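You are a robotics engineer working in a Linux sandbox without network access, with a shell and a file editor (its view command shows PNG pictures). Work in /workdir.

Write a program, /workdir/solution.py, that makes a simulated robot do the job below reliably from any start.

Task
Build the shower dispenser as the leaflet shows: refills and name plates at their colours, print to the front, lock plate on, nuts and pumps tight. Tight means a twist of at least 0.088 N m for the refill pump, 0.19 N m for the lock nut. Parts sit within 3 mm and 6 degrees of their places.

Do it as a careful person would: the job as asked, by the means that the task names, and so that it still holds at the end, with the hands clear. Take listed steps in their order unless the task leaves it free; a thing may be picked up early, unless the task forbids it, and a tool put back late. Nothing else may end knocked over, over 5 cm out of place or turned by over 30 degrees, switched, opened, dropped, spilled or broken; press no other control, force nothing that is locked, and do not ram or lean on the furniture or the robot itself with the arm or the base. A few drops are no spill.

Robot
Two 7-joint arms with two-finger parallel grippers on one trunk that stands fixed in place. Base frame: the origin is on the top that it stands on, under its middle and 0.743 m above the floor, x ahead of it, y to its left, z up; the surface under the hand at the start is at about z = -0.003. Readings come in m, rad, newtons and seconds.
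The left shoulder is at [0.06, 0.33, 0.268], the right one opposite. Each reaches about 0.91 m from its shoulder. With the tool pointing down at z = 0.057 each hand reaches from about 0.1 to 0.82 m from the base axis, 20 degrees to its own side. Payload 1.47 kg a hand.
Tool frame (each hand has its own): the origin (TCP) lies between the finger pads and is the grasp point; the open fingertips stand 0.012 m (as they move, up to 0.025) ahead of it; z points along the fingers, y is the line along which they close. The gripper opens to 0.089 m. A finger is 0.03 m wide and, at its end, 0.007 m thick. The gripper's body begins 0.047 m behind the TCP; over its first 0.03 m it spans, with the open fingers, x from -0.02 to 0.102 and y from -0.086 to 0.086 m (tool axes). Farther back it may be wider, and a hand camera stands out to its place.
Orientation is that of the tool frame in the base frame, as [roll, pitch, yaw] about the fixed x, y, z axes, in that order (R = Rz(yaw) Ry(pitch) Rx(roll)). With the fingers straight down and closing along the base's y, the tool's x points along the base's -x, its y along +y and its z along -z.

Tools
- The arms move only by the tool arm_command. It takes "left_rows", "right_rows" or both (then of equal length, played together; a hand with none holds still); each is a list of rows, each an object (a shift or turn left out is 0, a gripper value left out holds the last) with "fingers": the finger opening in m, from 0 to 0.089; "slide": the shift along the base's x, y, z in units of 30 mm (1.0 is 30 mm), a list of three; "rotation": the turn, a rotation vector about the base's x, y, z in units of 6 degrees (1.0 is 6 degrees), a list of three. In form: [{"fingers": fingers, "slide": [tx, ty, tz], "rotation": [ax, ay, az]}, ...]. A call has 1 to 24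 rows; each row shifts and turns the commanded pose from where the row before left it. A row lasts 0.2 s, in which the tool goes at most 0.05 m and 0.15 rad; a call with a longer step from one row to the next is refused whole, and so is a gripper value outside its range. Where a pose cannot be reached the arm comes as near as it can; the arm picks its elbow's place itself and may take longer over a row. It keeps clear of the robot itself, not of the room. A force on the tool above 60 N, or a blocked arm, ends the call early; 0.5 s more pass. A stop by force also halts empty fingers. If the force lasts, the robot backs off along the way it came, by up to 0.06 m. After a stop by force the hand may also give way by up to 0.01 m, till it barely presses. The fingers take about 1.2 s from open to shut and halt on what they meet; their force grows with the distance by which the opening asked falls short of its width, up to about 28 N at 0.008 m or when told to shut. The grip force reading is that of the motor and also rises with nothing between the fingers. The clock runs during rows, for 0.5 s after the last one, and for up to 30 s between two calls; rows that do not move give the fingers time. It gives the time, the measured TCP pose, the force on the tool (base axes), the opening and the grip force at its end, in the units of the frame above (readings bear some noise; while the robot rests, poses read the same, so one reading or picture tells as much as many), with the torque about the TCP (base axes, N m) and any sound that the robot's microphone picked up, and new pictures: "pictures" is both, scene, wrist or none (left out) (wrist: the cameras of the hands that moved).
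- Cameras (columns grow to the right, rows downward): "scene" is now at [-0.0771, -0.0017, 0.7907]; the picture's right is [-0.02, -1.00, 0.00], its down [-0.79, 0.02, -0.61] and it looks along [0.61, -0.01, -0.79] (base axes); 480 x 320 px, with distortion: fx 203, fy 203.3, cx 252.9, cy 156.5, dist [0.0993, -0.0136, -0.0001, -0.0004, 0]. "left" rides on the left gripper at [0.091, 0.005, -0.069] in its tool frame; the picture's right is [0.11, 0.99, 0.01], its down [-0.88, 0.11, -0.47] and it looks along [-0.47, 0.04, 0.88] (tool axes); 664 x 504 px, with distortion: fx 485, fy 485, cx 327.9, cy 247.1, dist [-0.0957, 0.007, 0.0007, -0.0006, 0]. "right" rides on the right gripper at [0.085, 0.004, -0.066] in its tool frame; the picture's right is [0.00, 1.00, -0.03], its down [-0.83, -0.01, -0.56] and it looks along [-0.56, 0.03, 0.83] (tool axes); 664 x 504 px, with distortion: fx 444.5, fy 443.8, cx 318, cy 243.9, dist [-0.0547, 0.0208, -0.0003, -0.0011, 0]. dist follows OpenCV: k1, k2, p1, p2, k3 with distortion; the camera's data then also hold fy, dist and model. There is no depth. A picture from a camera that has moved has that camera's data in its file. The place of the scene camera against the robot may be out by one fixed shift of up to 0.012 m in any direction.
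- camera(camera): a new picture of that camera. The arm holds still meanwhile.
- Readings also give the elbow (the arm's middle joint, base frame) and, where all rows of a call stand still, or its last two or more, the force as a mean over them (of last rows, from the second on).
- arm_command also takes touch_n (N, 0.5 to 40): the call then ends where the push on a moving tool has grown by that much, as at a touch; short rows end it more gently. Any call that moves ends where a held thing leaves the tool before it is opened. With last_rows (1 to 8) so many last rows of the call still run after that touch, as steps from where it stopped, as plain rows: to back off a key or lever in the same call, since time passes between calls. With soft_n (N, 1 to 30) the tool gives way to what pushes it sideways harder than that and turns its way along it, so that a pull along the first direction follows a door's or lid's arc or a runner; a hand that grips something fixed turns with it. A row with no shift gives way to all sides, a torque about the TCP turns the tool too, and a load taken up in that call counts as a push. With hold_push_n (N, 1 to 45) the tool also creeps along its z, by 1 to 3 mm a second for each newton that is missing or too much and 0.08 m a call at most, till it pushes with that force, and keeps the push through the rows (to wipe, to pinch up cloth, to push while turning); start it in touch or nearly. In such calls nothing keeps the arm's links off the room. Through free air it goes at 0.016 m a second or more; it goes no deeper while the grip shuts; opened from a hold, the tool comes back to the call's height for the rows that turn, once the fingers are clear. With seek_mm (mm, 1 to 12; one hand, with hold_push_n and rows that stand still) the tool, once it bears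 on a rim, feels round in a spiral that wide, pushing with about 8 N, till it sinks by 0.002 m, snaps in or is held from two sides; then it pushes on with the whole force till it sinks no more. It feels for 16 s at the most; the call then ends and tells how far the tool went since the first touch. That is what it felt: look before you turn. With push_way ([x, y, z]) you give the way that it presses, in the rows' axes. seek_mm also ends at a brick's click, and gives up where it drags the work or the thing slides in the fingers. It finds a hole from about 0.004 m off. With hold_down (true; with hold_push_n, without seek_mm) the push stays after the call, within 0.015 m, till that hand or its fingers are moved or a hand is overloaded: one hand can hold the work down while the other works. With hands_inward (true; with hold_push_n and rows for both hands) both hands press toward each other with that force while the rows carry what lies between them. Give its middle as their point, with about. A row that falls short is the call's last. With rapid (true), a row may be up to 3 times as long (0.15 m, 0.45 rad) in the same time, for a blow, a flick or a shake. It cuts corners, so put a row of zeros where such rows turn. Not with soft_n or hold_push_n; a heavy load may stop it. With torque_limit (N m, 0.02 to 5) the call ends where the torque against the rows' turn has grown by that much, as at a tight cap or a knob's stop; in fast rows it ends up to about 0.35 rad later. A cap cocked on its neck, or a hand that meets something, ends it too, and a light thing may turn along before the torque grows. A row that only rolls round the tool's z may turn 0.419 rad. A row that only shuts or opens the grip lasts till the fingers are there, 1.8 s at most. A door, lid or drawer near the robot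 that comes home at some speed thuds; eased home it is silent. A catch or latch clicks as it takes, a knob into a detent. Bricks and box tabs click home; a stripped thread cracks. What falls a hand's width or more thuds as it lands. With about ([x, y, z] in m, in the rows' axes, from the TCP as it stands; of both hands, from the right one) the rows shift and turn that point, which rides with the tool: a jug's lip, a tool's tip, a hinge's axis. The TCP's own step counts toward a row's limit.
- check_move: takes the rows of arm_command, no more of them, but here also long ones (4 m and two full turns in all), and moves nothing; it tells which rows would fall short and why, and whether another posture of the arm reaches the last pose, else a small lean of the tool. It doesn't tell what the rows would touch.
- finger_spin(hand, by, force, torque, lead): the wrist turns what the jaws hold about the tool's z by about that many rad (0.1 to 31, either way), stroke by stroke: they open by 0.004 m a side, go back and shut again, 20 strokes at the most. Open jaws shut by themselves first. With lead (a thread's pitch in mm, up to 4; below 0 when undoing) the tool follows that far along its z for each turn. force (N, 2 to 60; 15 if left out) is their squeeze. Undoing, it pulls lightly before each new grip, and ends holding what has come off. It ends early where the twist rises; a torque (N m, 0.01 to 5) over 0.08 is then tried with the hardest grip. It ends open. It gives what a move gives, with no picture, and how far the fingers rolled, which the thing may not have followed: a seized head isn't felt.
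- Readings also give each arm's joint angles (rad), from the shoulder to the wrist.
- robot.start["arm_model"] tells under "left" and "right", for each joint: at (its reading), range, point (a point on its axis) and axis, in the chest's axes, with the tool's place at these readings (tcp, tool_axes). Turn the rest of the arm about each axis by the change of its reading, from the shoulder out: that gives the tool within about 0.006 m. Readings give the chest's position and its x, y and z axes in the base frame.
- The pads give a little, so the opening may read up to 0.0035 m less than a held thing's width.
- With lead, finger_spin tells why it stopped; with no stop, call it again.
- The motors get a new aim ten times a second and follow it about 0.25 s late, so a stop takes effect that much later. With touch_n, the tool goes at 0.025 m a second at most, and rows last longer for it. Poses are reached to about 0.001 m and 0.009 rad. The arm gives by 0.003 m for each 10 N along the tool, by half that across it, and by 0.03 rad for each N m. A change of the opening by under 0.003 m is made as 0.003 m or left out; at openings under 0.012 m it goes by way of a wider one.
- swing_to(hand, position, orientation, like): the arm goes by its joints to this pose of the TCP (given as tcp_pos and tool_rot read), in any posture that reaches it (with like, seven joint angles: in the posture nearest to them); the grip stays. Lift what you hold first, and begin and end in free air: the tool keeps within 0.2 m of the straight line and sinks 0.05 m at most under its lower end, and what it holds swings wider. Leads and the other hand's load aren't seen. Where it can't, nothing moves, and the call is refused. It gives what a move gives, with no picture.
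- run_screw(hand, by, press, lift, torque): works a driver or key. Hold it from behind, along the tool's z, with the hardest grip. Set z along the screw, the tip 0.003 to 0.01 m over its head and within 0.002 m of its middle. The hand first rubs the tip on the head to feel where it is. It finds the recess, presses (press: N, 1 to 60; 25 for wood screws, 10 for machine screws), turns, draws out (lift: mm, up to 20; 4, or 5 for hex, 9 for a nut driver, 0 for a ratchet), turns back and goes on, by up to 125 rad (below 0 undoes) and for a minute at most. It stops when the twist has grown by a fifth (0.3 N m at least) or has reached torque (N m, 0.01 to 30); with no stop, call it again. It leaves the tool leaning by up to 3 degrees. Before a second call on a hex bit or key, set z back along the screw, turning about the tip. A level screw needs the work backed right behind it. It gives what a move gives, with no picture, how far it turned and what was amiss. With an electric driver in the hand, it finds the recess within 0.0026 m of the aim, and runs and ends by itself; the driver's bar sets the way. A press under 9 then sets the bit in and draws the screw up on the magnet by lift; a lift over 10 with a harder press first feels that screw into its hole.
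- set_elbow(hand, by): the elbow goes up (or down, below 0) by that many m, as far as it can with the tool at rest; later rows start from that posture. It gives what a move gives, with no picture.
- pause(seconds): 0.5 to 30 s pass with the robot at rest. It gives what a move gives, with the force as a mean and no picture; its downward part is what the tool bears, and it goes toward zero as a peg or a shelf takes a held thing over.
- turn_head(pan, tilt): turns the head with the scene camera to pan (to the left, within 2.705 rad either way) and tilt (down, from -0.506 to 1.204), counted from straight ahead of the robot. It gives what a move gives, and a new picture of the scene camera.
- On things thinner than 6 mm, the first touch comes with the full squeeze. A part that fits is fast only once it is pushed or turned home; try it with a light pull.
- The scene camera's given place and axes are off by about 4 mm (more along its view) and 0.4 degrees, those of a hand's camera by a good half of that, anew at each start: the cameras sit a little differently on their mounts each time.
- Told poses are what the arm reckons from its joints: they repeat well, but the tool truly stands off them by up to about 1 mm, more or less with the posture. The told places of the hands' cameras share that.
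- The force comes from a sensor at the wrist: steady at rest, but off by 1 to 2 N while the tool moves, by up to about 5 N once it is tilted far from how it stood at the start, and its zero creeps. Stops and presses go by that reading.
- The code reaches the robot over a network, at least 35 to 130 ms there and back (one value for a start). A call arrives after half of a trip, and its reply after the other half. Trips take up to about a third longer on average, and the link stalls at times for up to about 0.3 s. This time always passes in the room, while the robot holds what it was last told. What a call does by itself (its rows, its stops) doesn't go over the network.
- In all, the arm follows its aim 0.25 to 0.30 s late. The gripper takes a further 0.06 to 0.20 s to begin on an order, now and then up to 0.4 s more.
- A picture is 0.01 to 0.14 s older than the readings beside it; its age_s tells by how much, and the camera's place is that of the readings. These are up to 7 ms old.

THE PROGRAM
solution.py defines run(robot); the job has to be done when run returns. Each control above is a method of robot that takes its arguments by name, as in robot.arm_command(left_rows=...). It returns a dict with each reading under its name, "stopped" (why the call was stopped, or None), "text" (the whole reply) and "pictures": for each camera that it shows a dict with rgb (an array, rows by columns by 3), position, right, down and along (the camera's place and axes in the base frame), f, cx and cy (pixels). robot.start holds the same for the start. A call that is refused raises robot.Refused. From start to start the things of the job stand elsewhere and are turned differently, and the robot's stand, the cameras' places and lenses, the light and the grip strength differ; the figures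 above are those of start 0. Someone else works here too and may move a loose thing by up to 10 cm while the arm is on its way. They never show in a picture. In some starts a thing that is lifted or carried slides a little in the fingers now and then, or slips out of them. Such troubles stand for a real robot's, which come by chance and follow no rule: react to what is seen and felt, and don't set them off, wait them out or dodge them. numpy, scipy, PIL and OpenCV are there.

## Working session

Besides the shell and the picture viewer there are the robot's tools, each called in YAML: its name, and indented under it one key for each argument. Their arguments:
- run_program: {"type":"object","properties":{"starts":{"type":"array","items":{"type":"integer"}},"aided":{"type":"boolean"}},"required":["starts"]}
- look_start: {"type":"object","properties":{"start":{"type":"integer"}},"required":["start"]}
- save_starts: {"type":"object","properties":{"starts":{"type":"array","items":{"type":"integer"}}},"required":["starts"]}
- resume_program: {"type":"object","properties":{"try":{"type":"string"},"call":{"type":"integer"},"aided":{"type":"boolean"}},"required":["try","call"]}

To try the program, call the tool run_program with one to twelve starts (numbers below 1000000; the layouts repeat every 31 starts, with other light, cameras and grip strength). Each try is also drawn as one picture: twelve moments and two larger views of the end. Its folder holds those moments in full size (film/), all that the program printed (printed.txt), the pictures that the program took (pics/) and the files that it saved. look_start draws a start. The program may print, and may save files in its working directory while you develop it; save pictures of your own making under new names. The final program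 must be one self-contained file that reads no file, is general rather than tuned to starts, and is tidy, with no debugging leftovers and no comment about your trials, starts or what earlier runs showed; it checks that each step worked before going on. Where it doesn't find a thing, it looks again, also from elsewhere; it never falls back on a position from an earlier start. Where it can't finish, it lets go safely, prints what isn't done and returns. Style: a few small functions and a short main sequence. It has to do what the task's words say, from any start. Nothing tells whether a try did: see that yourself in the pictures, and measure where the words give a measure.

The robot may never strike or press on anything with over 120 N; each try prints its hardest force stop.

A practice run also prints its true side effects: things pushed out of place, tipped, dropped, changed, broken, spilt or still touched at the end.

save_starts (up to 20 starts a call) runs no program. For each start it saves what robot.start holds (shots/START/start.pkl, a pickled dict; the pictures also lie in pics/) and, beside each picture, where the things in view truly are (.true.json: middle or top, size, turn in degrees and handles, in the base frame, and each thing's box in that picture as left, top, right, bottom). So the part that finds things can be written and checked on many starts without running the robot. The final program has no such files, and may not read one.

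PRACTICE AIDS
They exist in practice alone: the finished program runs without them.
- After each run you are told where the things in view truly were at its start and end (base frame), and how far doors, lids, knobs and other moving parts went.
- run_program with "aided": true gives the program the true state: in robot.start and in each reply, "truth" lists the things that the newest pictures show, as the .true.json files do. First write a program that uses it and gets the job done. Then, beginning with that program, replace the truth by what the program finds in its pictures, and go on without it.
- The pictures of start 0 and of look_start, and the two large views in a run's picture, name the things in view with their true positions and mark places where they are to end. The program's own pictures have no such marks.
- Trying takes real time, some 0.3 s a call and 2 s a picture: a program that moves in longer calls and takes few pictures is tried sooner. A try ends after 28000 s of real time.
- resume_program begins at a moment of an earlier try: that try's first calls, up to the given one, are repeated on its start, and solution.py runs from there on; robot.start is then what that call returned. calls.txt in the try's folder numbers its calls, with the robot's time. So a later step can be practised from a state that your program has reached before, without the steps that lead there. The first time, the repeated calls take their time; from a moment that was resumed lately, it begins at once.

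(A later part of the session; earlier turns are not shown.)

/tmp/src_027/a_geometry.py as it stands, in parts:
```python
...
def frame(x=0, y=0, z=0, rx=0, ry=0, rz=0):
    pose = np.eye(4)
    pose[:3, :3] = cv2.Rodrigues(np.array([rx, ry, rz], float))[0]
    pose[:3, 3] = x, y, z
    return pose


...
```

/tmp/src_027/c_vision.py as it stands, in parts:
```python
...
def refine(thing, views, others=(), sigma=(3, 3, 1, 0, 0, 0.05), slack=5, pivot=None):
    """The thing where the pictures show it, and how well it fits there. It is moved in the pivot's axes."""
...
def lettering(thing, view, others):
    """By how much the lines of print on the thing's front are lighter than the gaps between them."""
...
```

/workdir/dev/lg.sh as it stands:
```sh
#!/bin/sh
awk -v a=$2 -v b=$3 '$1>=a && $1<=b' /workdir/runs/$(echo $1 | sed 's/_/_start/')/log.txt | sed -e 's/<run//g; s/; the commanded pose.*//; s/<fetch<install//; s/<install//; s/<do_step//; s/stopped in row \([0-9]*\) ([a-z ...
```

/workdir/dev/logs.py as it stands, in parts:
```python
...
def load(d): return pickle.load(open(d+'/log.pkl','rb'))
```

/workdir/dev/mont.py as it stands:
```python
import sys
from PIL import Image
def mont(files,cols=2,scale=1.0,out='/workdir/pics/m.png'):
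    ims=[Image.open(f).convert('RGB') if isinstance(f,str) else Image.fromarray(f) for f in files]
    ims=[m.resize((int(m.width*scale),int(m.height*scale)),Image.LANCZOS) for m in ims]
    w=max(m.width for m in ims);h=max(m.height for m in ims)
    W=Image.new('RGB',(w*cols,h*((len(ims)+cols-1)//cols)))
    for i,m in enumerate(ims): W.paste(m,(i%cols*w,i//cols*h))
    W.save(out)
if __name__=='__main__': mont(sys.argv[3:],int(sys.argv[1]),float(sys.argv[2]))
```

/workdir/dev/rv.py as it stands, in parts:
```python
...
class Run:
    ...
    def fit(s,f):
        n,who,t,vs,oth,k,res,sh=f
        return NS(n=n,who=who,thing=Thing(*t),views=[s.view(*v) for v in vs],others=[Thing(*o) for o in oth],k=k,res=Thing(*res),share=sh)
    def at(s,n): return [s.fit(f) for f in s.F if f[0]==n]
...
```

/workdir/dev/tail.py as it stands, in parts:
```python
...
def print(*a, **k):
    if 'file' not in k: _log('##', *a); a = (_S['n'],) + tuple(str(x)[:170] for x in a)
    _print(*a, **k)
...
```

```bash
cd /workdir && dev/lg.sh 028_60 706 735 125 | cut -d' ' -f1,3-; echo; dev/lg.sh 028_51 785 808 125 | cut -d' ' -f1,3- | grep -v FIT; echo; dev/lg.sh 028_53 413 415 150;  dev/lg.sh 028_53 534 543 150; dev/lg.sh 028_53 570 597 150 | grep -v "grip<\|fly<"
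```

```text
706 roll<tighten<screw l [514.5 -90.9 162.4] y-110.9 F [1.1, -0.1, 0.4] T 0.06 w20.8 
707 roll<tighten<screw l [514.5 -90.9 162.4] y-112.3 F [1.2, -0.2, 0.3] T 0.06 w20.8 
708 roll<tighten<screw l [514.5 -90.9 162.4] y-113.7 F [1.2, -0.3, 0.2] T 0.07 w20.8 
709 roll<tighten<screw l [514.5 -90.9 162.4] y-114.9 F [1.1, -0.7, 0.1] T 0.17 w20.8 
711 roll<tighten<screw l [514.5 -90.9 162.3] y-116.2 F [1.1, -0.4, 0.0] T 0.21 w20.8 
713 grip<screw<fasten l [514.5 -90.9 162.2] y-116.9 F [1.3, -0.2, 0.2] T 0.0 w53.1 
715 FIT check_seat<fasten pump 0.72 [514. -91.8 111.8] [139.2 0. ] d [-0.8 -0.9 -0.1] [0. 0. -0.]
716 grip<wind_up<unscrew l [514.5 -90.9 162.2] y-116.9 F [1.3, -0.1, 0.2] T -0.01 w47.4 
717 move<wind_up<unscrew l [514.4 -91.8 163.4] y-116.9 F [1.5, -0.2, 0.1] T 0.0 w47.4 
718 roll<wind_up<unscrew l [514.3 -91.8 163.3] y-145.3 F [1.4, -0.3, 0.2] T 0.0 w47.4 
719 grip<unscrew<fasten l [513.9 -91.6 162.9] y-145.2 F [0.4, 1.0, 0.6] T 0.0 w20.5 
720 roll<unscrew<fasten l [514.4 -90.4 164.7] y106.5 F [-0.5, 4.8, 5.1] T -0.02 w20.5 
721 grip<wind_up<unscrew l [514.3 -90.3 164.7] y106.7 F [1.3, -0.2, 0.0] T -0.01 w47.4 
722 move<wind_up<unscrew l [514.2 -93.7 161.4] y105.7 F [1.4, -0.1, 0.1] T 0.0 w47.4 
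723 roll<wind_up<unscrew l [514.3 -93.2 161.5] y-74.0 F [1.4, -0.3, 0.3] T -0.01 w47.4 
724 grip<unscrew<fasten l [515. -92.7 161.2] y-74.0 F [4.0, -0.2, 0.1] T -0.01 w20.5 
725 roll<unscrew<fasten l [514.4 -90.1 162.8] y105.8 F [-2.1, 7.4, 5.4] T -0.02 w20.5 
726 grip<wind_up<unscrew l [514.3 -90. 162.8] y105.8 F [1.5, -0.3, 0.0] T 0.0 w46.7 
727 move<wind_up<unscrew l [514.1 -94.8 161.5] y105.9 F [1.6, 0.1, -0.3] T -0.02 w47.4 
728 roll<wind_up<unscrew l [513.3 -95.4 161.2] y-74.1 F [1.5, -0.2, 0.1] T -0.01 w47.4 
729 grip<unscrew<fasten l [519.4 -91.9 163. ] y-73.6 F [9.6, 0.9, 0.8] T 0.0 w31.4 
730 roll<unscrew<fasten l [510.6 -95.9 163.3] y105.5 F [-6.2, 2.9, 4.9] T 0.0 w31.4 
731 grip<wind_up<unscrew l [510.4 -95.9 163.3] y105.6 F [1.5, -0.2, -0.2] T -0.01 w47.7 
732 move<wind_up<unscrew l [516.4 -91.1 160.7] y106.1 F [1.5, -0.2, 0.1] T -0.01 w47.7 
733 roll<wind_up<unscrew l [516.6 -91.8 161. ] y-74.1 F [1.2, 0.0, 0.0] T 0.0 w47.7 
734 grip<unscrew<fasten l [510.9 -95.4 161.2] y-74.3 F [-7.6, -1.3, 1.7] T -0.02 w31.4 
735 roll<unscrew<fasten l [519.1 -91.1 162.3] y106.3 F [5.2, -1.4, 0.4] T -0.02 w31.4 

787 insert l [507.4 172.1 149.3] y94.7 F [-0.1, -0.1, 1.1] T 0.04 w26.2 STOP7 touch
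788 grip<let_go<insert l [507.5 172. 149.3] y94.7 F [-0.2, 0.0, 0.8] T 0.03 w50.5 
789 move<fly<travel l [508.3 172.2 220.1] y94.7 F [-0.2, 0.1, 1.0] T 0.02 w50.5 
790 swing<fly<travel l [507.6 172.2 219.6] y-25.5 F [0.1, -0.2, 0.7] T 0.02 w50.5 [0.3 0. 0.1 2. -0. 1.1 -0.1] 
791 grip<screw<fasten l [507.5 172.2 219.5] y-25.4 F [-0.1, -0.1, 0.6] T 0.03 w38.4 
792 move<descend<screw l [507. 172.4 152.3] y-25.4 F [-0.1, -0.1, 0.6] T 0.03 w38.4 STOP3 touch
792 SETBACK move<descend<screw STOP3 touch
792 ## Once more, as STOP3 touch
793 move<fly<travel l [507.3 172.2 220.3] y-25.4 F [-0.3, 0.0, 0.7] T 0.01 w38.4 
794 swing<fly<travel l [507.5 172.2 220.3] y-25.4 F [-0.2, 0.2, 0.6] T 0.02 w38.4 [0.3 0. 0.1 2. -0. 1.1 -0.1] 
795 move<descend<screw l [507.3 172.2 142.3] y-25.4 F [-0.3, 0.1, 0.7] T 0.03 w38.4 
796 grip<wind_up<screw l [507.3 172.2 142.2] y-25.4 F [-0.3, 0.2, 0.7] T 0.03 w32.3 
797 roll<wind_up<screw l [507.7 171.8 142. ] y124.6 F [-0.3, -0.2, 0.9] T 0.03 w32.3 
798 grip<screw<fasten l [507.7 172.3 142. ] y124.7 F [-0.3, -0.1, 1.0] T 0.02 w26.2 
799 roll<screw<fasten l [507.6 172.4 141.3] y-145.7 F [1.5, -0.4, -1.6] T 0.0 w26.2 
800 roll<screw<fasten l [507.4 172.4 141.3] y-168.6 F [1.1, -0.8, -4.3] T 0.04 w26.2 
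801 grip<wind_up<screw l [507.2 172.5 139.6] y-168.5 F [0.0, -0.1, 1.0] T 0.03 w32.3 
802 move<wind_up<screw l [507.7 172.4 145.3] y-168.2 F [0.2, -0.5, 0.8] T 0.04 w32.3 
803 roll<wind_up<screw l [507.3 172.2 145.1] y116.4 F [-0.2, 0.1, 0.9] T 0.03 w32.3 
804 grip<screw<fasten l [507.3 172.5 145.1] y116.4 F [-0.3, 0.0, 1.2] T 0.02 w26.2 
805 roll<screw<fasten l [507.3 172.3 144.2] y-156.7 F [1.1, -0.3, 0.9] T 0.02 w26.2 
806 roll<screw<fasten l [507.1 172.3 144.2] y-167.9 F [1.2, -0.9, -1.3] T 0.02 w26.2 
807 grip<wind_up<screw l [507. 172.4 144.7] y-167.9 F [-0.1, 0.1, 1.1] T 0.02 w32.3 
808 move<wind_up<screw l [506.9 172.5 143. ] y-168.4 F [-0.1, -0.1, 0.5] T 0.03 w32.3 

413 836 move<descend<pick l [460.3 242.8 47.5] y30.1 F [0.9, -1.0, 0.3] T 0.0 w48.3 
415 837 FIT pick brass nut 0.02 [466.6 241.3 -1.7] [0.1 0. ] d [6. -1.6 0. ] [0. 0. 0.]
415 837 SETBACK confirm<pick the brass nut is not where it was expected
415 837 FREED
535 1076 FIT inspect brass nut 0.73 [416. 179. -2.5] [0.4 0. ] d [0.2 0.3 -0.5] [0. 0. 0.3]
535 1076 PLAN ('right', 'brass nut', array([-30. , 51.6]), [(array([4.3, 48.6]), '-1.8'), (array([12. , 48.6]), '-1.9')]) dt0.0
536 1082 swing<fly<park l [280.3 372.5 559.7] y46.0 F [1.5, -1.2, 0.3] T 0.01 w88.7 [-0.2 -0.5 0. 1.5 -0. 2.2 0.6] 
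537 1085 swing<fly<travel r [399.1 189.1 219.8] y-29.6 F [-0.5, 0.1, -0.2] T 0.01 w88.7 [1.7 0.8 -0.7 1.4 -0.5 1.3 1.9] 
538 1086 grip<pick r [399.1 189.1 219.9] y-29.6 F [-0.4, -0.1, 0.1] T 0.02 w49.0 
539 1094 move<descend<pick r [399.6 189.1 46.2] y-29.6 F [-0.1, 0.0, 0.1] T 0.0 w49.0 
541 1095 FIT pick brass nut 0.74 [415.9 178.5 -2.5] [0.4 0. ] d [-0.2 -0.5 0. ] [0. 0. 0.]
542 1096 grip<pick r [399.5 189.6 46.7] y-29.6 F [0.3, 1.0, 0.4] T 0.0 w31.3 
543 1098 pick r [399.6 188. 41.1] y-29.5 F [-0.1, 0.1, -0.1] T 0.0 w30.9 STOP2 touch
543 1098 SETBACK pick something is in the way to the brass nut
543 1098 FREED
570 1150 FIT inspect brass nut 0.73 [414.6 176.5 -1.9] [0.1 0. ] d [-0.1 0.2 0. ] [0. 0. 0.]
570 1150 PLAN ('right', 'brass nut', array([-30. , 51.6]), [(array([4.3, 48.6]), '-1.8'), (array([12. , 48.6]), '-1.9')]) dt0.0
574 1168 move<descend<pick r [397.5 186.1 46.9] y-29.8 F [-0.2, -0.1, 0.4] T 0.02 w49.0 
576 1169 FIT pick brass nut 0.73 [414.8 176.3 -1.9] [0.1 0. ] d [0.2 -0.2 0. ] [0. 0. 0.]
578 1172 pick r [398.1 185.7 26.9] y-29.8 F [-0.2, -0.3, 0.1] T 0.02 w30.9 
583 1179 FIT see_load<take_aim<insert brass nut 0.53 [343.7 -99.2 199.9] [-11. 0.1] d [0.1 0. 4.5] [-0. -0. 0.]
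583 1179 FIT see_load<take_aim<insert brass nut 0.55 [344.1 -99.9 197.7] [-11. 1.7] d [0.6 -0.7 2.3] [-1.2 -1.4 -0. ]
583 1179 FIT sight_stand<take_aim<insert stand 0.76 [485.9 -56.7 -5.6] [-10.8 0. ] d [-0.2 -0.3 0. ] [0. 0. 0.1]
585 1184 move<descend<insert r [381.2 -26.9 157.5] y-40.9 F [-0.2, 0.2, -0.5] T -0.02 w23.5 
587 1186 FIT see_load<take_aim<insert brass nut 0.57 [395.7 -39.5 132.1] [-10.9 0.1] d [-0.1 -0.2 2.2] [-0. -0. -0.]
587 1186 FIT see_load<take_aim<insert brass nut 0.59 [395.8 -39.7 133. ] [-10.9 2. ] d [0. -0.4 -0. ] [-1.3 -1.5 -0. ]
587 1186 FIT sight_stand<take_aim<insert stand 0.77 [486.1 -56.8 -5.6] [-11. 0.] d [0.3 -0. 0. ] [0. 0. -0.2]
588 1188 insert r [381.1 -25.9 141.1] y-41.1 F [-0.2, -0.3, 0.8] T -0.01 w23.5 STOP6 touch
589 1190 insert r [381.1 -25.9 141.1] y-41.1 F [-0.8, -1.0, 3.1] T 0.01 w23.5 
591 1191 FIT see_load<insert brass nut 0.57 [395.7 -38.6 116.4] [-10.9 0.3] d [0.1 -0. 4. ] [-0. -0. 0.]
591 1191 FIT see_load<insert brass nut 0.58 [397. -39.6 111.6] [-10.9 2.6] d [1.4 -1.1 6.2] [-1.6 -1.8 0. ]
592 1196 insert r [379.3 -27. 141.3] y-42.3 F [-2.8, -1.2, 1.6] T -0.06 w23.5 STOP2 sank
592 1196 TEXT ['the right tool went since the first touch: [-0.0015, -0.0011, 0.0]']
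592 1196 SETBACK insert the brass nut does not go into its seat
592 1196 ## Once more, as the brass nut does not go into its seat.
597 1201 FIT see_load<take_aim<insert brass nut 0.02 [343.4 -99.4 186.2] [-11. 0.1] d [-0. 0. -0.3] [0. 0. 0.]
597 1201 FIT see_load<take_aim<insert brass nut 0.03 [342.1 -98.2 159. ] [-11. 1.3] d [-1.3 1.2 -0.4] [0.9 1. 0. ]
597 1201 FIT sight_stand<take_aim<insert stand 0.31 [491.6 -60.2 -5.6] [-12. 0.] d [5.5 -3.5 0. ] [0. 0. -1.]
597 1201 SETBACK confirm<sight_stand<take_aim the stand is not where it was expected
597 1201 ## Once more, as the stand is not where it was expected.
```

```bash
cd /workdir && dev/lg.sh 028_53 579 582 150; dev/lg.sh 028_53 593 595 150; python3 dev/rv.py 028_53 v415 v576 583 587 v591 v597
```

```text
579 1173 grip<pick r [398.5 186.2 27.5] y-29.8 F [1.0, 1.5, 1.1] T -0.01 w23.5 
580 1175 move<fly<travel r [397.5 185.8 224.4] y-29.6 F [-0.2, -0.1, -0.7] T 0.02 w23.5 
581 1178 swing<fly<travel r [329. -87.1 225. ] y-41.2 F [-0.1, 0.2, -0.5] T -0.02 w23.5 [0.6 -0.2 0.6 2.4 -0.8 1.3 2.2] 
593 1197 move<fly<travel r [379.5 -25.2 223.6] y-42.4 F [-0.2, -0.3, -0.4] T 0.03 w20.7 
594 1198 move<fly<travel r [379.3 -28.8 216.3] y-41.9 F [0.5, -0.3, -0.4] T -0.02 w21.8 
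595 1200 swing<fly<travel r [328.9 -87. 220.1] y-40.8 F [-0.2, 0.3, -0.1] T -0.02 w22.1 [0.6 -0.2 0.6 2.4 -0.8 1.3 2.2] 
```

View /workdir/pics/m.png

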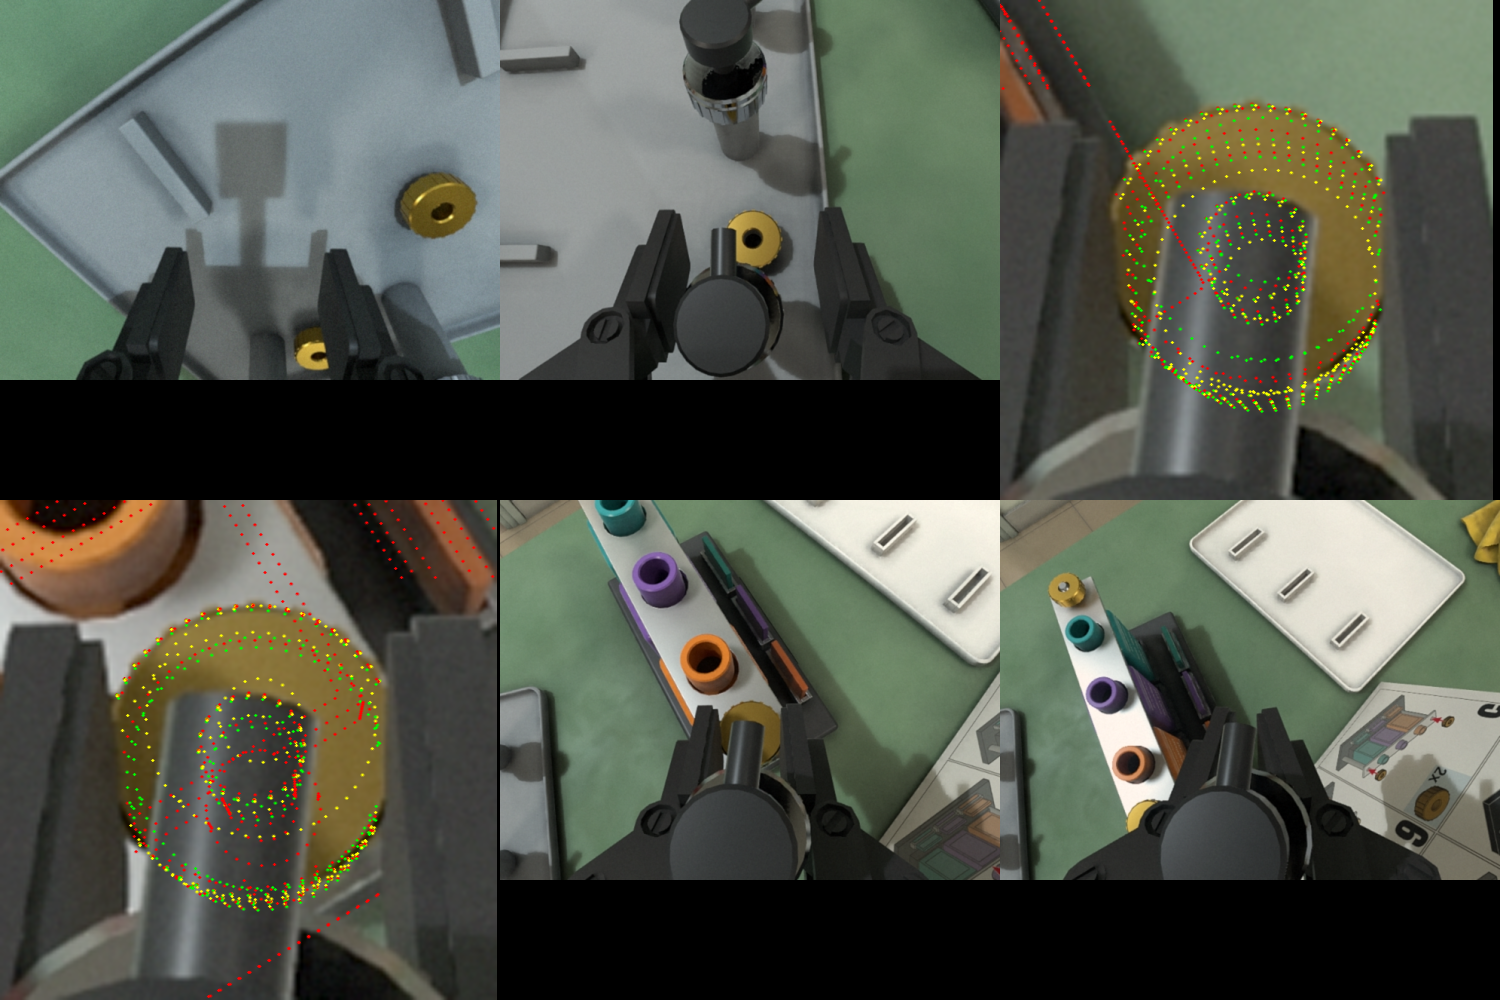

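```bash
cd /workdir; for r in runs/02[2468]_* runs/025_*; do [ -f $r/log.txt ] && grep -B2 "SETBACK.*slipped" $r/log.txt | grep -v TEXT | grep -B1 SETBACK | grep -v "^--" | sed -e 's/<run//g; s/  */ /g' | awk -v r=${r#runs/} 'NR%2{a=$1" "$3" "$4" "$5" "$6" "$7" "$8} !(NR%2){print r, a, $6,$7,$8}'; done; grep "SETBACK\|DONE\|SURVEY\|inspect lock\|PLAN.*lock" runs/028_start59/log.txt | sed -n 8,22p | cut -c1-150
```

```text
028_start46 165 move<fly<travel r [ 656. -263.3 227. orange refill slipped
028_start48 100 move<fly<travel r [ 531.5 -300.4 204.4] teal refill slipped
028_start48 233 move<descend<insert l [550.2 -55.1 202.5] y-93.0 teal name plate
028_start48 284 move<descend<insert r [549.7 -57.8 154.5] y-92.9 teal name plate
028_start51 132 move<fly<travel r [ 361.7 -239.8 214.2] purple refill slipped
028_start53 193 swing<fly<travel l [ 528. -118.3 238.8] teal name plate
028_start59 293 move<fly<travel l [518.8 240.6 150.7] y-8.0 lock plate slipped
028_start59 340 move<fly<travel l [518.5 241.5 136.6] y-8.4 lock plate slipped
284 555 PLAN ('left', 'lock plate', array([180.,   0.]), [(array([12. , 61.5]), '0.1'), (array([10.6, 61.5]), '1.7')]) dt0.0
293 574 SETBACK call<move<fly the lock plate slipped out of the fingers
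325 637 SURVEY ['lock plate', 'pump', 'brass nut', 'brass nut', 'pump', 'pump'] dt112
331 675 PLAN ('left', 'lock plate', array([180.,   0.]), [(array([12. , 61.5]), '0.0'), (array([10.6, 61.5]), '1.7')]) dt0.0
340 694 SETBACK call<move<fly the lock plate slipped out of the fingers
371 752 SURVEY ['lock plate', 'pump', 'brass nut', 'brass nut', 'pump', 'pump'] dt98
377 790 PLAN ('left', 'lock plate', array([180.,   0.]), [(array([12. , 61.5]), '0.0'), (array([10.6, 61.5]), '-1.4')]) dt0.0
397 827 DONE lock plate
431 899 SETBACK move<wind_up<screw stopped in row 1 (left hand): the force on the tool changed by as much as was asked; the commanded pose now lies on
494 1026 DONE brass nut
524 1090 SETBACK move<descend<screw stopped in row 3 (left hand): the force on the tool changed by as much as was asked; the commanded pose now lies o
527 1097 SETBACK move<descend<screw stopped in row 3 (left hand): the force on the tool changed by as much as was asked; the commanded pose now lies o
558 1152 SURVEY ['pump', 'pump', 'pump', 'brass nut'] dt72
565 1196 SETBACK confirm<inspect<run the brass nut is not where it was expected
593 1246 SURVEY ['pump', 'pump', 'pump', 'brass nut'] dt115
```

```bash
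cd /workdir && for r in runs/02[2468]_* runs/027_*; do [ -f $r/log.txt ] && grep -m1 "SETBACK confirm<pick\|SETBACK confirm<inspect\|SETBACK pick" $r/log.txt | cut -c1-110 | sed "s|^|${r#runs/} |"; done; cat dev/truth.py; python3 - <<'E'
import json,glob
for L in (0,5,9):
    T=[t for f in glob.glob(f'/workdir/shots/{L}/pics/*scene.true.json') for t in (lambda j:j if isinstance(j,list) else j.get('things',j))(json.load(open(f)))]
    print([(t['name'],t['size'],t['foot_top_z']) for t in T if 'tray' in t['name'] or 'stand' in t['name']])
E
```

```text
024_start45 397 741 SETBACK pick<run<run the brass nut is not where it was expected
024_start49 807 1313 SETBACK pick<run<run the brass nut is not where it was expected
028_start46 793 1726 SETBACK confirm<pick<run the brass nut is not where it was expected
028_start51 854 1842 SETBACK confirm<inspect<run the brass nut is not where it was expected
028_start53 415 837 SETBACK confirm<pick<run the brass nut is not where it was expected
028_start59 565 1196 SETBACK confirm<inspect<run the brass nut is not where it was expected
028_start60 877 1619 SETBACK confirm<inspect<run the pump is not where it was expected
028_start61 282 528 SETBACK confirm<inspect<run the purple name plate is not where it was expected
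027_start1 301 672 SETBACK pick<run<run something is in the way to the orange refill
027_start2 230 532 SETBACK confirm<pick<run the orange refill is not where it was expected
027_start3 539 1119 SETBACK pick<run<run something is in the way to the teal name plate
027_start4 437 899 SETBACK confirm<inspect<run the purple name plate is not where it was expected
import json,numpy as np
def truth(s):
    seen={}
    for c in ['scene','left','right']:
        for t in json.load(open(f'/workdir/shots/{s%31}/pics/000_{c}.true.json'))['things']:
            seen[(t['name'],tuple(t['centre']))]=t
    T={}
    for t in seen.values(): T.setdefault(t['name'],[]).append(t)
    return T
[('dispenser stand', [0.222, 0.108, 0.134], [-0.003, 0.13]), ('bottle tray', [0.206, 0.275, 0.014], [-0.003, 0.01]), ('pump tray', [0.206, 0.275, 0.069], [-0.003, 0.065])]
[('dispenser stand', [0.214, 0.104, 0.129], [-0.006, 0.123]), ('pump tray', [0.199, 0.265, 0.066], [-0.006, 0.06]), ('bottle tray', [0.199, 0.265, 0.013], [-0.006, 0.007])]
[('dispenser stand', [0.215, 0.104, 0.129], [-0.005, 0.124]), ('bottle tray', [0.199, 0.266, 0.013], [-0.005, 0.008]), ('pump tray', [0.199, 0.266, 0.066], [-0.005, 0.062])]
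```

```bash
cd /workdir && grep "SETBACK\|DONE\|DEFER\|SURVEY\|FIT inspect\|RELAY" runs/027_start4/log.txt | awk '$1>330 && $1<480' | cut -c1-140; grep "SETBACK\|DONE\|DEFER\|FIT inspect\|RELAY" runs/027_start3/log.txt | awk '$1>280 && $1<345' | cut -c1-140;  grep "SETBACK\|DONE\|DEFER\|FIT inspect\|RELAY" runs/028_start53/log.txt | awk '$1>190 && $1<310' | cut -c1-140
```

```text
335 660 SETBACK call<grip<run the teal name plate slipped out of the fingers
364 723 SURVEY ['lock plate', 'pump', 'pump', 'orange name plate', 'purple name plate', 'brass nut', 'brass nut', 'pump', 'teal name plate']
371 763 FIT inspect<run<run teal name plate 0.93 [498.  -91.9  26.8] [-176.9   90. ] d [-0.3  0.6 -0.2] [-0.  0.  7.]
371 763 RELAY None dt0.1
371 763 DEFER teal name plate
377 773 FIT inspect<run<run purple name plate 0.93 [ 355.7 -267.     3.1] [82.4  0. ] d [-0.4  0.   0.2] [0.  0.  6.9]
410 835 SETBACK check_seat<run<run the purple name plate is not in its place
429 856 SURVEY ['lock plate', 'pump', 'pump', 'pump', 'orange name plate', 'purple name plate', 'teal name plate', 'brass nut', 'brass nut']
437 899 FIT inspect<run<run purple name plate 0.22 [590.4 -83.1  -6. ] [96.4 14. ] d [ 1.9  1.2 -3.2] [ 3.5 13.5  4.6]
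437 899 SETBACK confirm<inspect<run the purple name plate is not where it was expected
465 959 SURVEY ['lock plate', 'pump', 'pump', 'orange name plate', 'brass nut', 'brass nut', 'pump', 'purple name plate', 'teal name plate']
472 998 FIT inspect<run<run purple name plate 0.68 [546.5  33.9   9.1] [-170.7   90. ] d [-0.3 -0.8  1.1] [-0.  -0.   0.5]
479 1008 FIT inspect<run<run purple name plate 0.70 [546.6  34.1   9.3] [-171.   90.] d [0.1 0.2 0.2] [-0.   0.  -0.3]
283 566 FIT inspect<run<run purple name plate 0.81 [537.7 -26.   -5.7] [168.8   0. ] d [-1.2  0.1  0.2] [ 0.   0.  -0.4]
289 575 FIT inspect<run<run purple name plate 0.84 [537.6 -26.9  -6.3] [168.6   0. ] d [-0.1 -0.9 -0.6] [ 0.   0.  -0.2]
295 586 FIT inspect<run<run purple name plate 0.89 [537.6 -27.   -6.3] [168.8   0. ] d [ 0.1 -0.1  0. ] [0.  0.  0.1]
302 600 FIT inspect<run<run purple name plate 0.94 [537.9 -26.5  -6.2] [168.5   0. ] d [0.3 0.5 0.1] [ 0.   0.  -0.3]
302 600 SETBACK inspect<run<run no print is seen on the purple name plate
338 692 FIT inspect<run<run purple name plate 0.92 [ 413.4 -231.9    2.8] [73.9  0. ] d [-0.3 -0.5  0.1] [ 0.   0.  -6.9]
193 356 SETBACK call<swing<fly the teal name plate slipped out of the fingers
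230 443 FIT inspect<run<run teal name plate 0.71 [ 528.7 -121.2   -5.3] [168.7   0. ] d [-5.5 -1.3 -1.6] [ 0.   0.  -0.7]
236 452 FIT inspect<run<run teal name plate 0.87 [ 528.5 -120.4   -6.3] [168.9   0. ] d [-0.2  0.8 -1. ] [ 0.   0.  -6.6]
242 463 FIT inspect<run<run teal name plate 0.79 [ 528.5 -120.3   -6.2] [169.   0.] d [-0.   0.1  0.1] [ 0.   0.  -6.8]
248 476 FIT inspect<run<run teal name plate 0.72 [ 528.8 -120.3   -6.2] [168.9   0. ] d [ 0.3 -0.  -0. ] [ 0.  0. -7.]
248 476 SETBACK inspect<run<run no print is seen on the teal name plate
283 576 FIT inspect<run<run teal name plate 0.70 [ 533.4 -112.6   17. ] [168.3   0. ] d [-0.2  4.4  6.8] [0. 0. 1.]
307 622 DONE teal name plate
```

```bash
cd /workdir/dev && cat > t27.py <<'E'
from rv import *
from itertools import groupby
out=[]
for d in sorted(glob.glob('/workdir/runs/028_*')):
    R=Run(d)
    for (n,who),F in groupby(R.F,lambda f:(f[0],f[1].split('<')[0])):
        F=list(F)
        if who!='see_load' or F[0][2][0]!='name plate' or 'take_aim' not in F[0][1]: continue
        f=R.fit(F[1]);v=f.views[0];load=f.thing;res={}
        for sx in (0.12,0.5):
            fits=[refine(load.at(frame(z=-drop)@load.pose),[v],f.others,sigma=(sx,0.25,2,0,0.004,0.02),slack=1,pivot=f.k['pivot']) for drop in range(-3,19,3)]
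            res[sx]=[((t.place-load.place)[2],s,lettering(t,v,f.others),(t.place-load.place)@f.k['pivot'][:3,0]) for t,s in fits]
        out.append((d[-2:],n,res))
pickle.dump(out,open('/tmp/t27.pkl','wb'))
for d,n,res in out:
    o=[]
    for sx,r in res.items():
        near=max([x for x in r if abs(x[0])<2] or [(0,0,0,0)],key=lambda x:x[1]);far=max([x for x in r if abs(x[0])>=2],key=lambda x:x[1])
        o.append((near,far))
    if o[0][1][1]>o[0][0][1]-0.12: print(d,n,*['near %.1f %.2f L%.2f x%.1f | far %.1f %.2f L%.2f x%.1f ||'%(a+b) for a,b in o])
print(len(out))
E
python3 t27.py
```

```text
44 203 near 0.3 0.41 L0.02 x-0.0 | far -2.7 0.64 L0.19 x-0.1 || near 0.5 0.41 L0.02 x-0.3 | far -2.1 0.79 L0.19 x-0.9 ||
44 227 near 1.2 0.52 L0.00 x-0.0 | far -2.3 0.86 L0.17 x-0.1 || near 1.5 0.51 L0.00 x-0.3 | far -2.1 0.88 L0.17 x-0.4 ||
44 232 near -0.0 0.79 L0.17 x-0.1 | far -4.9 0.77 L0.00 x-0.1 || near 0.4 0.79 L0.17 x-0.5 | far -4.6 0.79 L0.00 x-0.5 ||
47 257 near -0.4 0.62 L0.18 x0.1 | far -4.0 0.51 L0.00 x0.0 || near -0.7 0.62 L0.18 x0.3 | far -4.0 0.51 L0.00 x-0.0 ||
48 230 near 1.0 0.27 L0.00 x0.0 | far -6.6 0.73 L0.18 x-0.1 || near 1.0 0.27 L0.00 x0.1 | far -6.6 0.72 L0.18 x-0.1 ||
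48 282 near 0.3 0.38 L0.16 x0.0 | far -12.4 0.35 L0.01 x0.0 || near 0.3 0.37 L0.16 x-0.0 | far -12.4 0.35 L0.01 x0.0 ||
48 363 near 0.0 0.62 L0.16 x-0.0 | far -12.5 0.66 L0.00 x-0.1 || near 0.3 0.68 L0.16 x-0.3 | far -12.1 0.76 L0.00 x-0.7 ||
51 235 near -0.9 0.55 L0.18 x0.0 | far -12.5 0.54 L0.00 x-0.0 || near 0.3 0.75 L0.17 x-0.7 | far -12.6 0.49 L0.00 x-0.2 ||
51 268 near 0.8 0.69 L0.17 x-0.1 | far -4.1 0.64 L0.00 x0.0 || near 1.3 0.78 L0.17 x-0.6 | far -3.6 0.63 L0.00 x-0.6 ||
51 296 near 0.1 0.79 L0.19 x-0.1 | far -4.8 0.71 L0.00 x0.0 || near -0.9 0.65 L0.19 x-0.1 | far -4.8 0.73 L0.00 x-0.0 ||
51 630 near -0.9 0.59 L0.20 x0.0 | far -12.1 0.68 L0.00 x0.0 || near -0.7 0.69 L0.20 x-0.2 | far -2.8 0.72 L0.00 x-0.5 ||
53 295 near -0.1 0.53 L0.17 x-0.0 | far -11.3 0.45 L0.01 x-0.0 || near 0.1 0.54 L0.17 x-0.2 | far -11.3 0.44 L0.01 x-0.0 ||
53 299 near -0.2 0.68 L0.16 x-0.1 | far -4.1 0.57 L0.00 x0.1 || near 0.1 0.75 L0.16 x-0.3 | far -2.6 0.56 L0.00 x-0.6 ||
59 205 near 0.0 0.00 L0.00 x0.0 | far -2.9 0.76 L0.19 x0.1 || near 0.0 0.00 L0.00 x0.0 | far -3.1 0.81 L0.19 x0.4 ||
61 198 near -0.8 0.43 L0.00 x-0.0 | far -3.8 0.89 L0.15 x-0.0 || near -1.6 0.45 L0.15 x-0.3 | far -3.6 0.87 L0.15 x-0.2 ||
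61 231 near 1.5 0.39 L0.00 x-0.0 | far -2.4 0.58 L0.16 x-0.1 || near 1.5 0.37 L0.00 x-0.1 | far -2.2 0.61 L0.16 x-0.3 ||
73 198 near 1.7 0.58 L0.00 x0.0 | far -2.0 0.91 L0.18 x-0.0 || near -1.9 0.92 L0.18 x-0.1 | far -2.0 0.89 L0.18 x-0.0 ||
73 228 near 0.8 0.93 L0.16 x-0.1 | far -2.9 0.85 L0.00 x-0.1 || near 0.9 0.93 L0.16 x-0.2 | far -2.6 0.86 L0.00 x-0.5 ||
73 257 near 0.1 0.94 L0.16 x-0.1 | far -3.5 0.86 L0.00 x-0.0 || near 0.2 0.93 L0.16 x-0.2 | far -3.4 0.86 L0.00 x-0.1 ||
71
```

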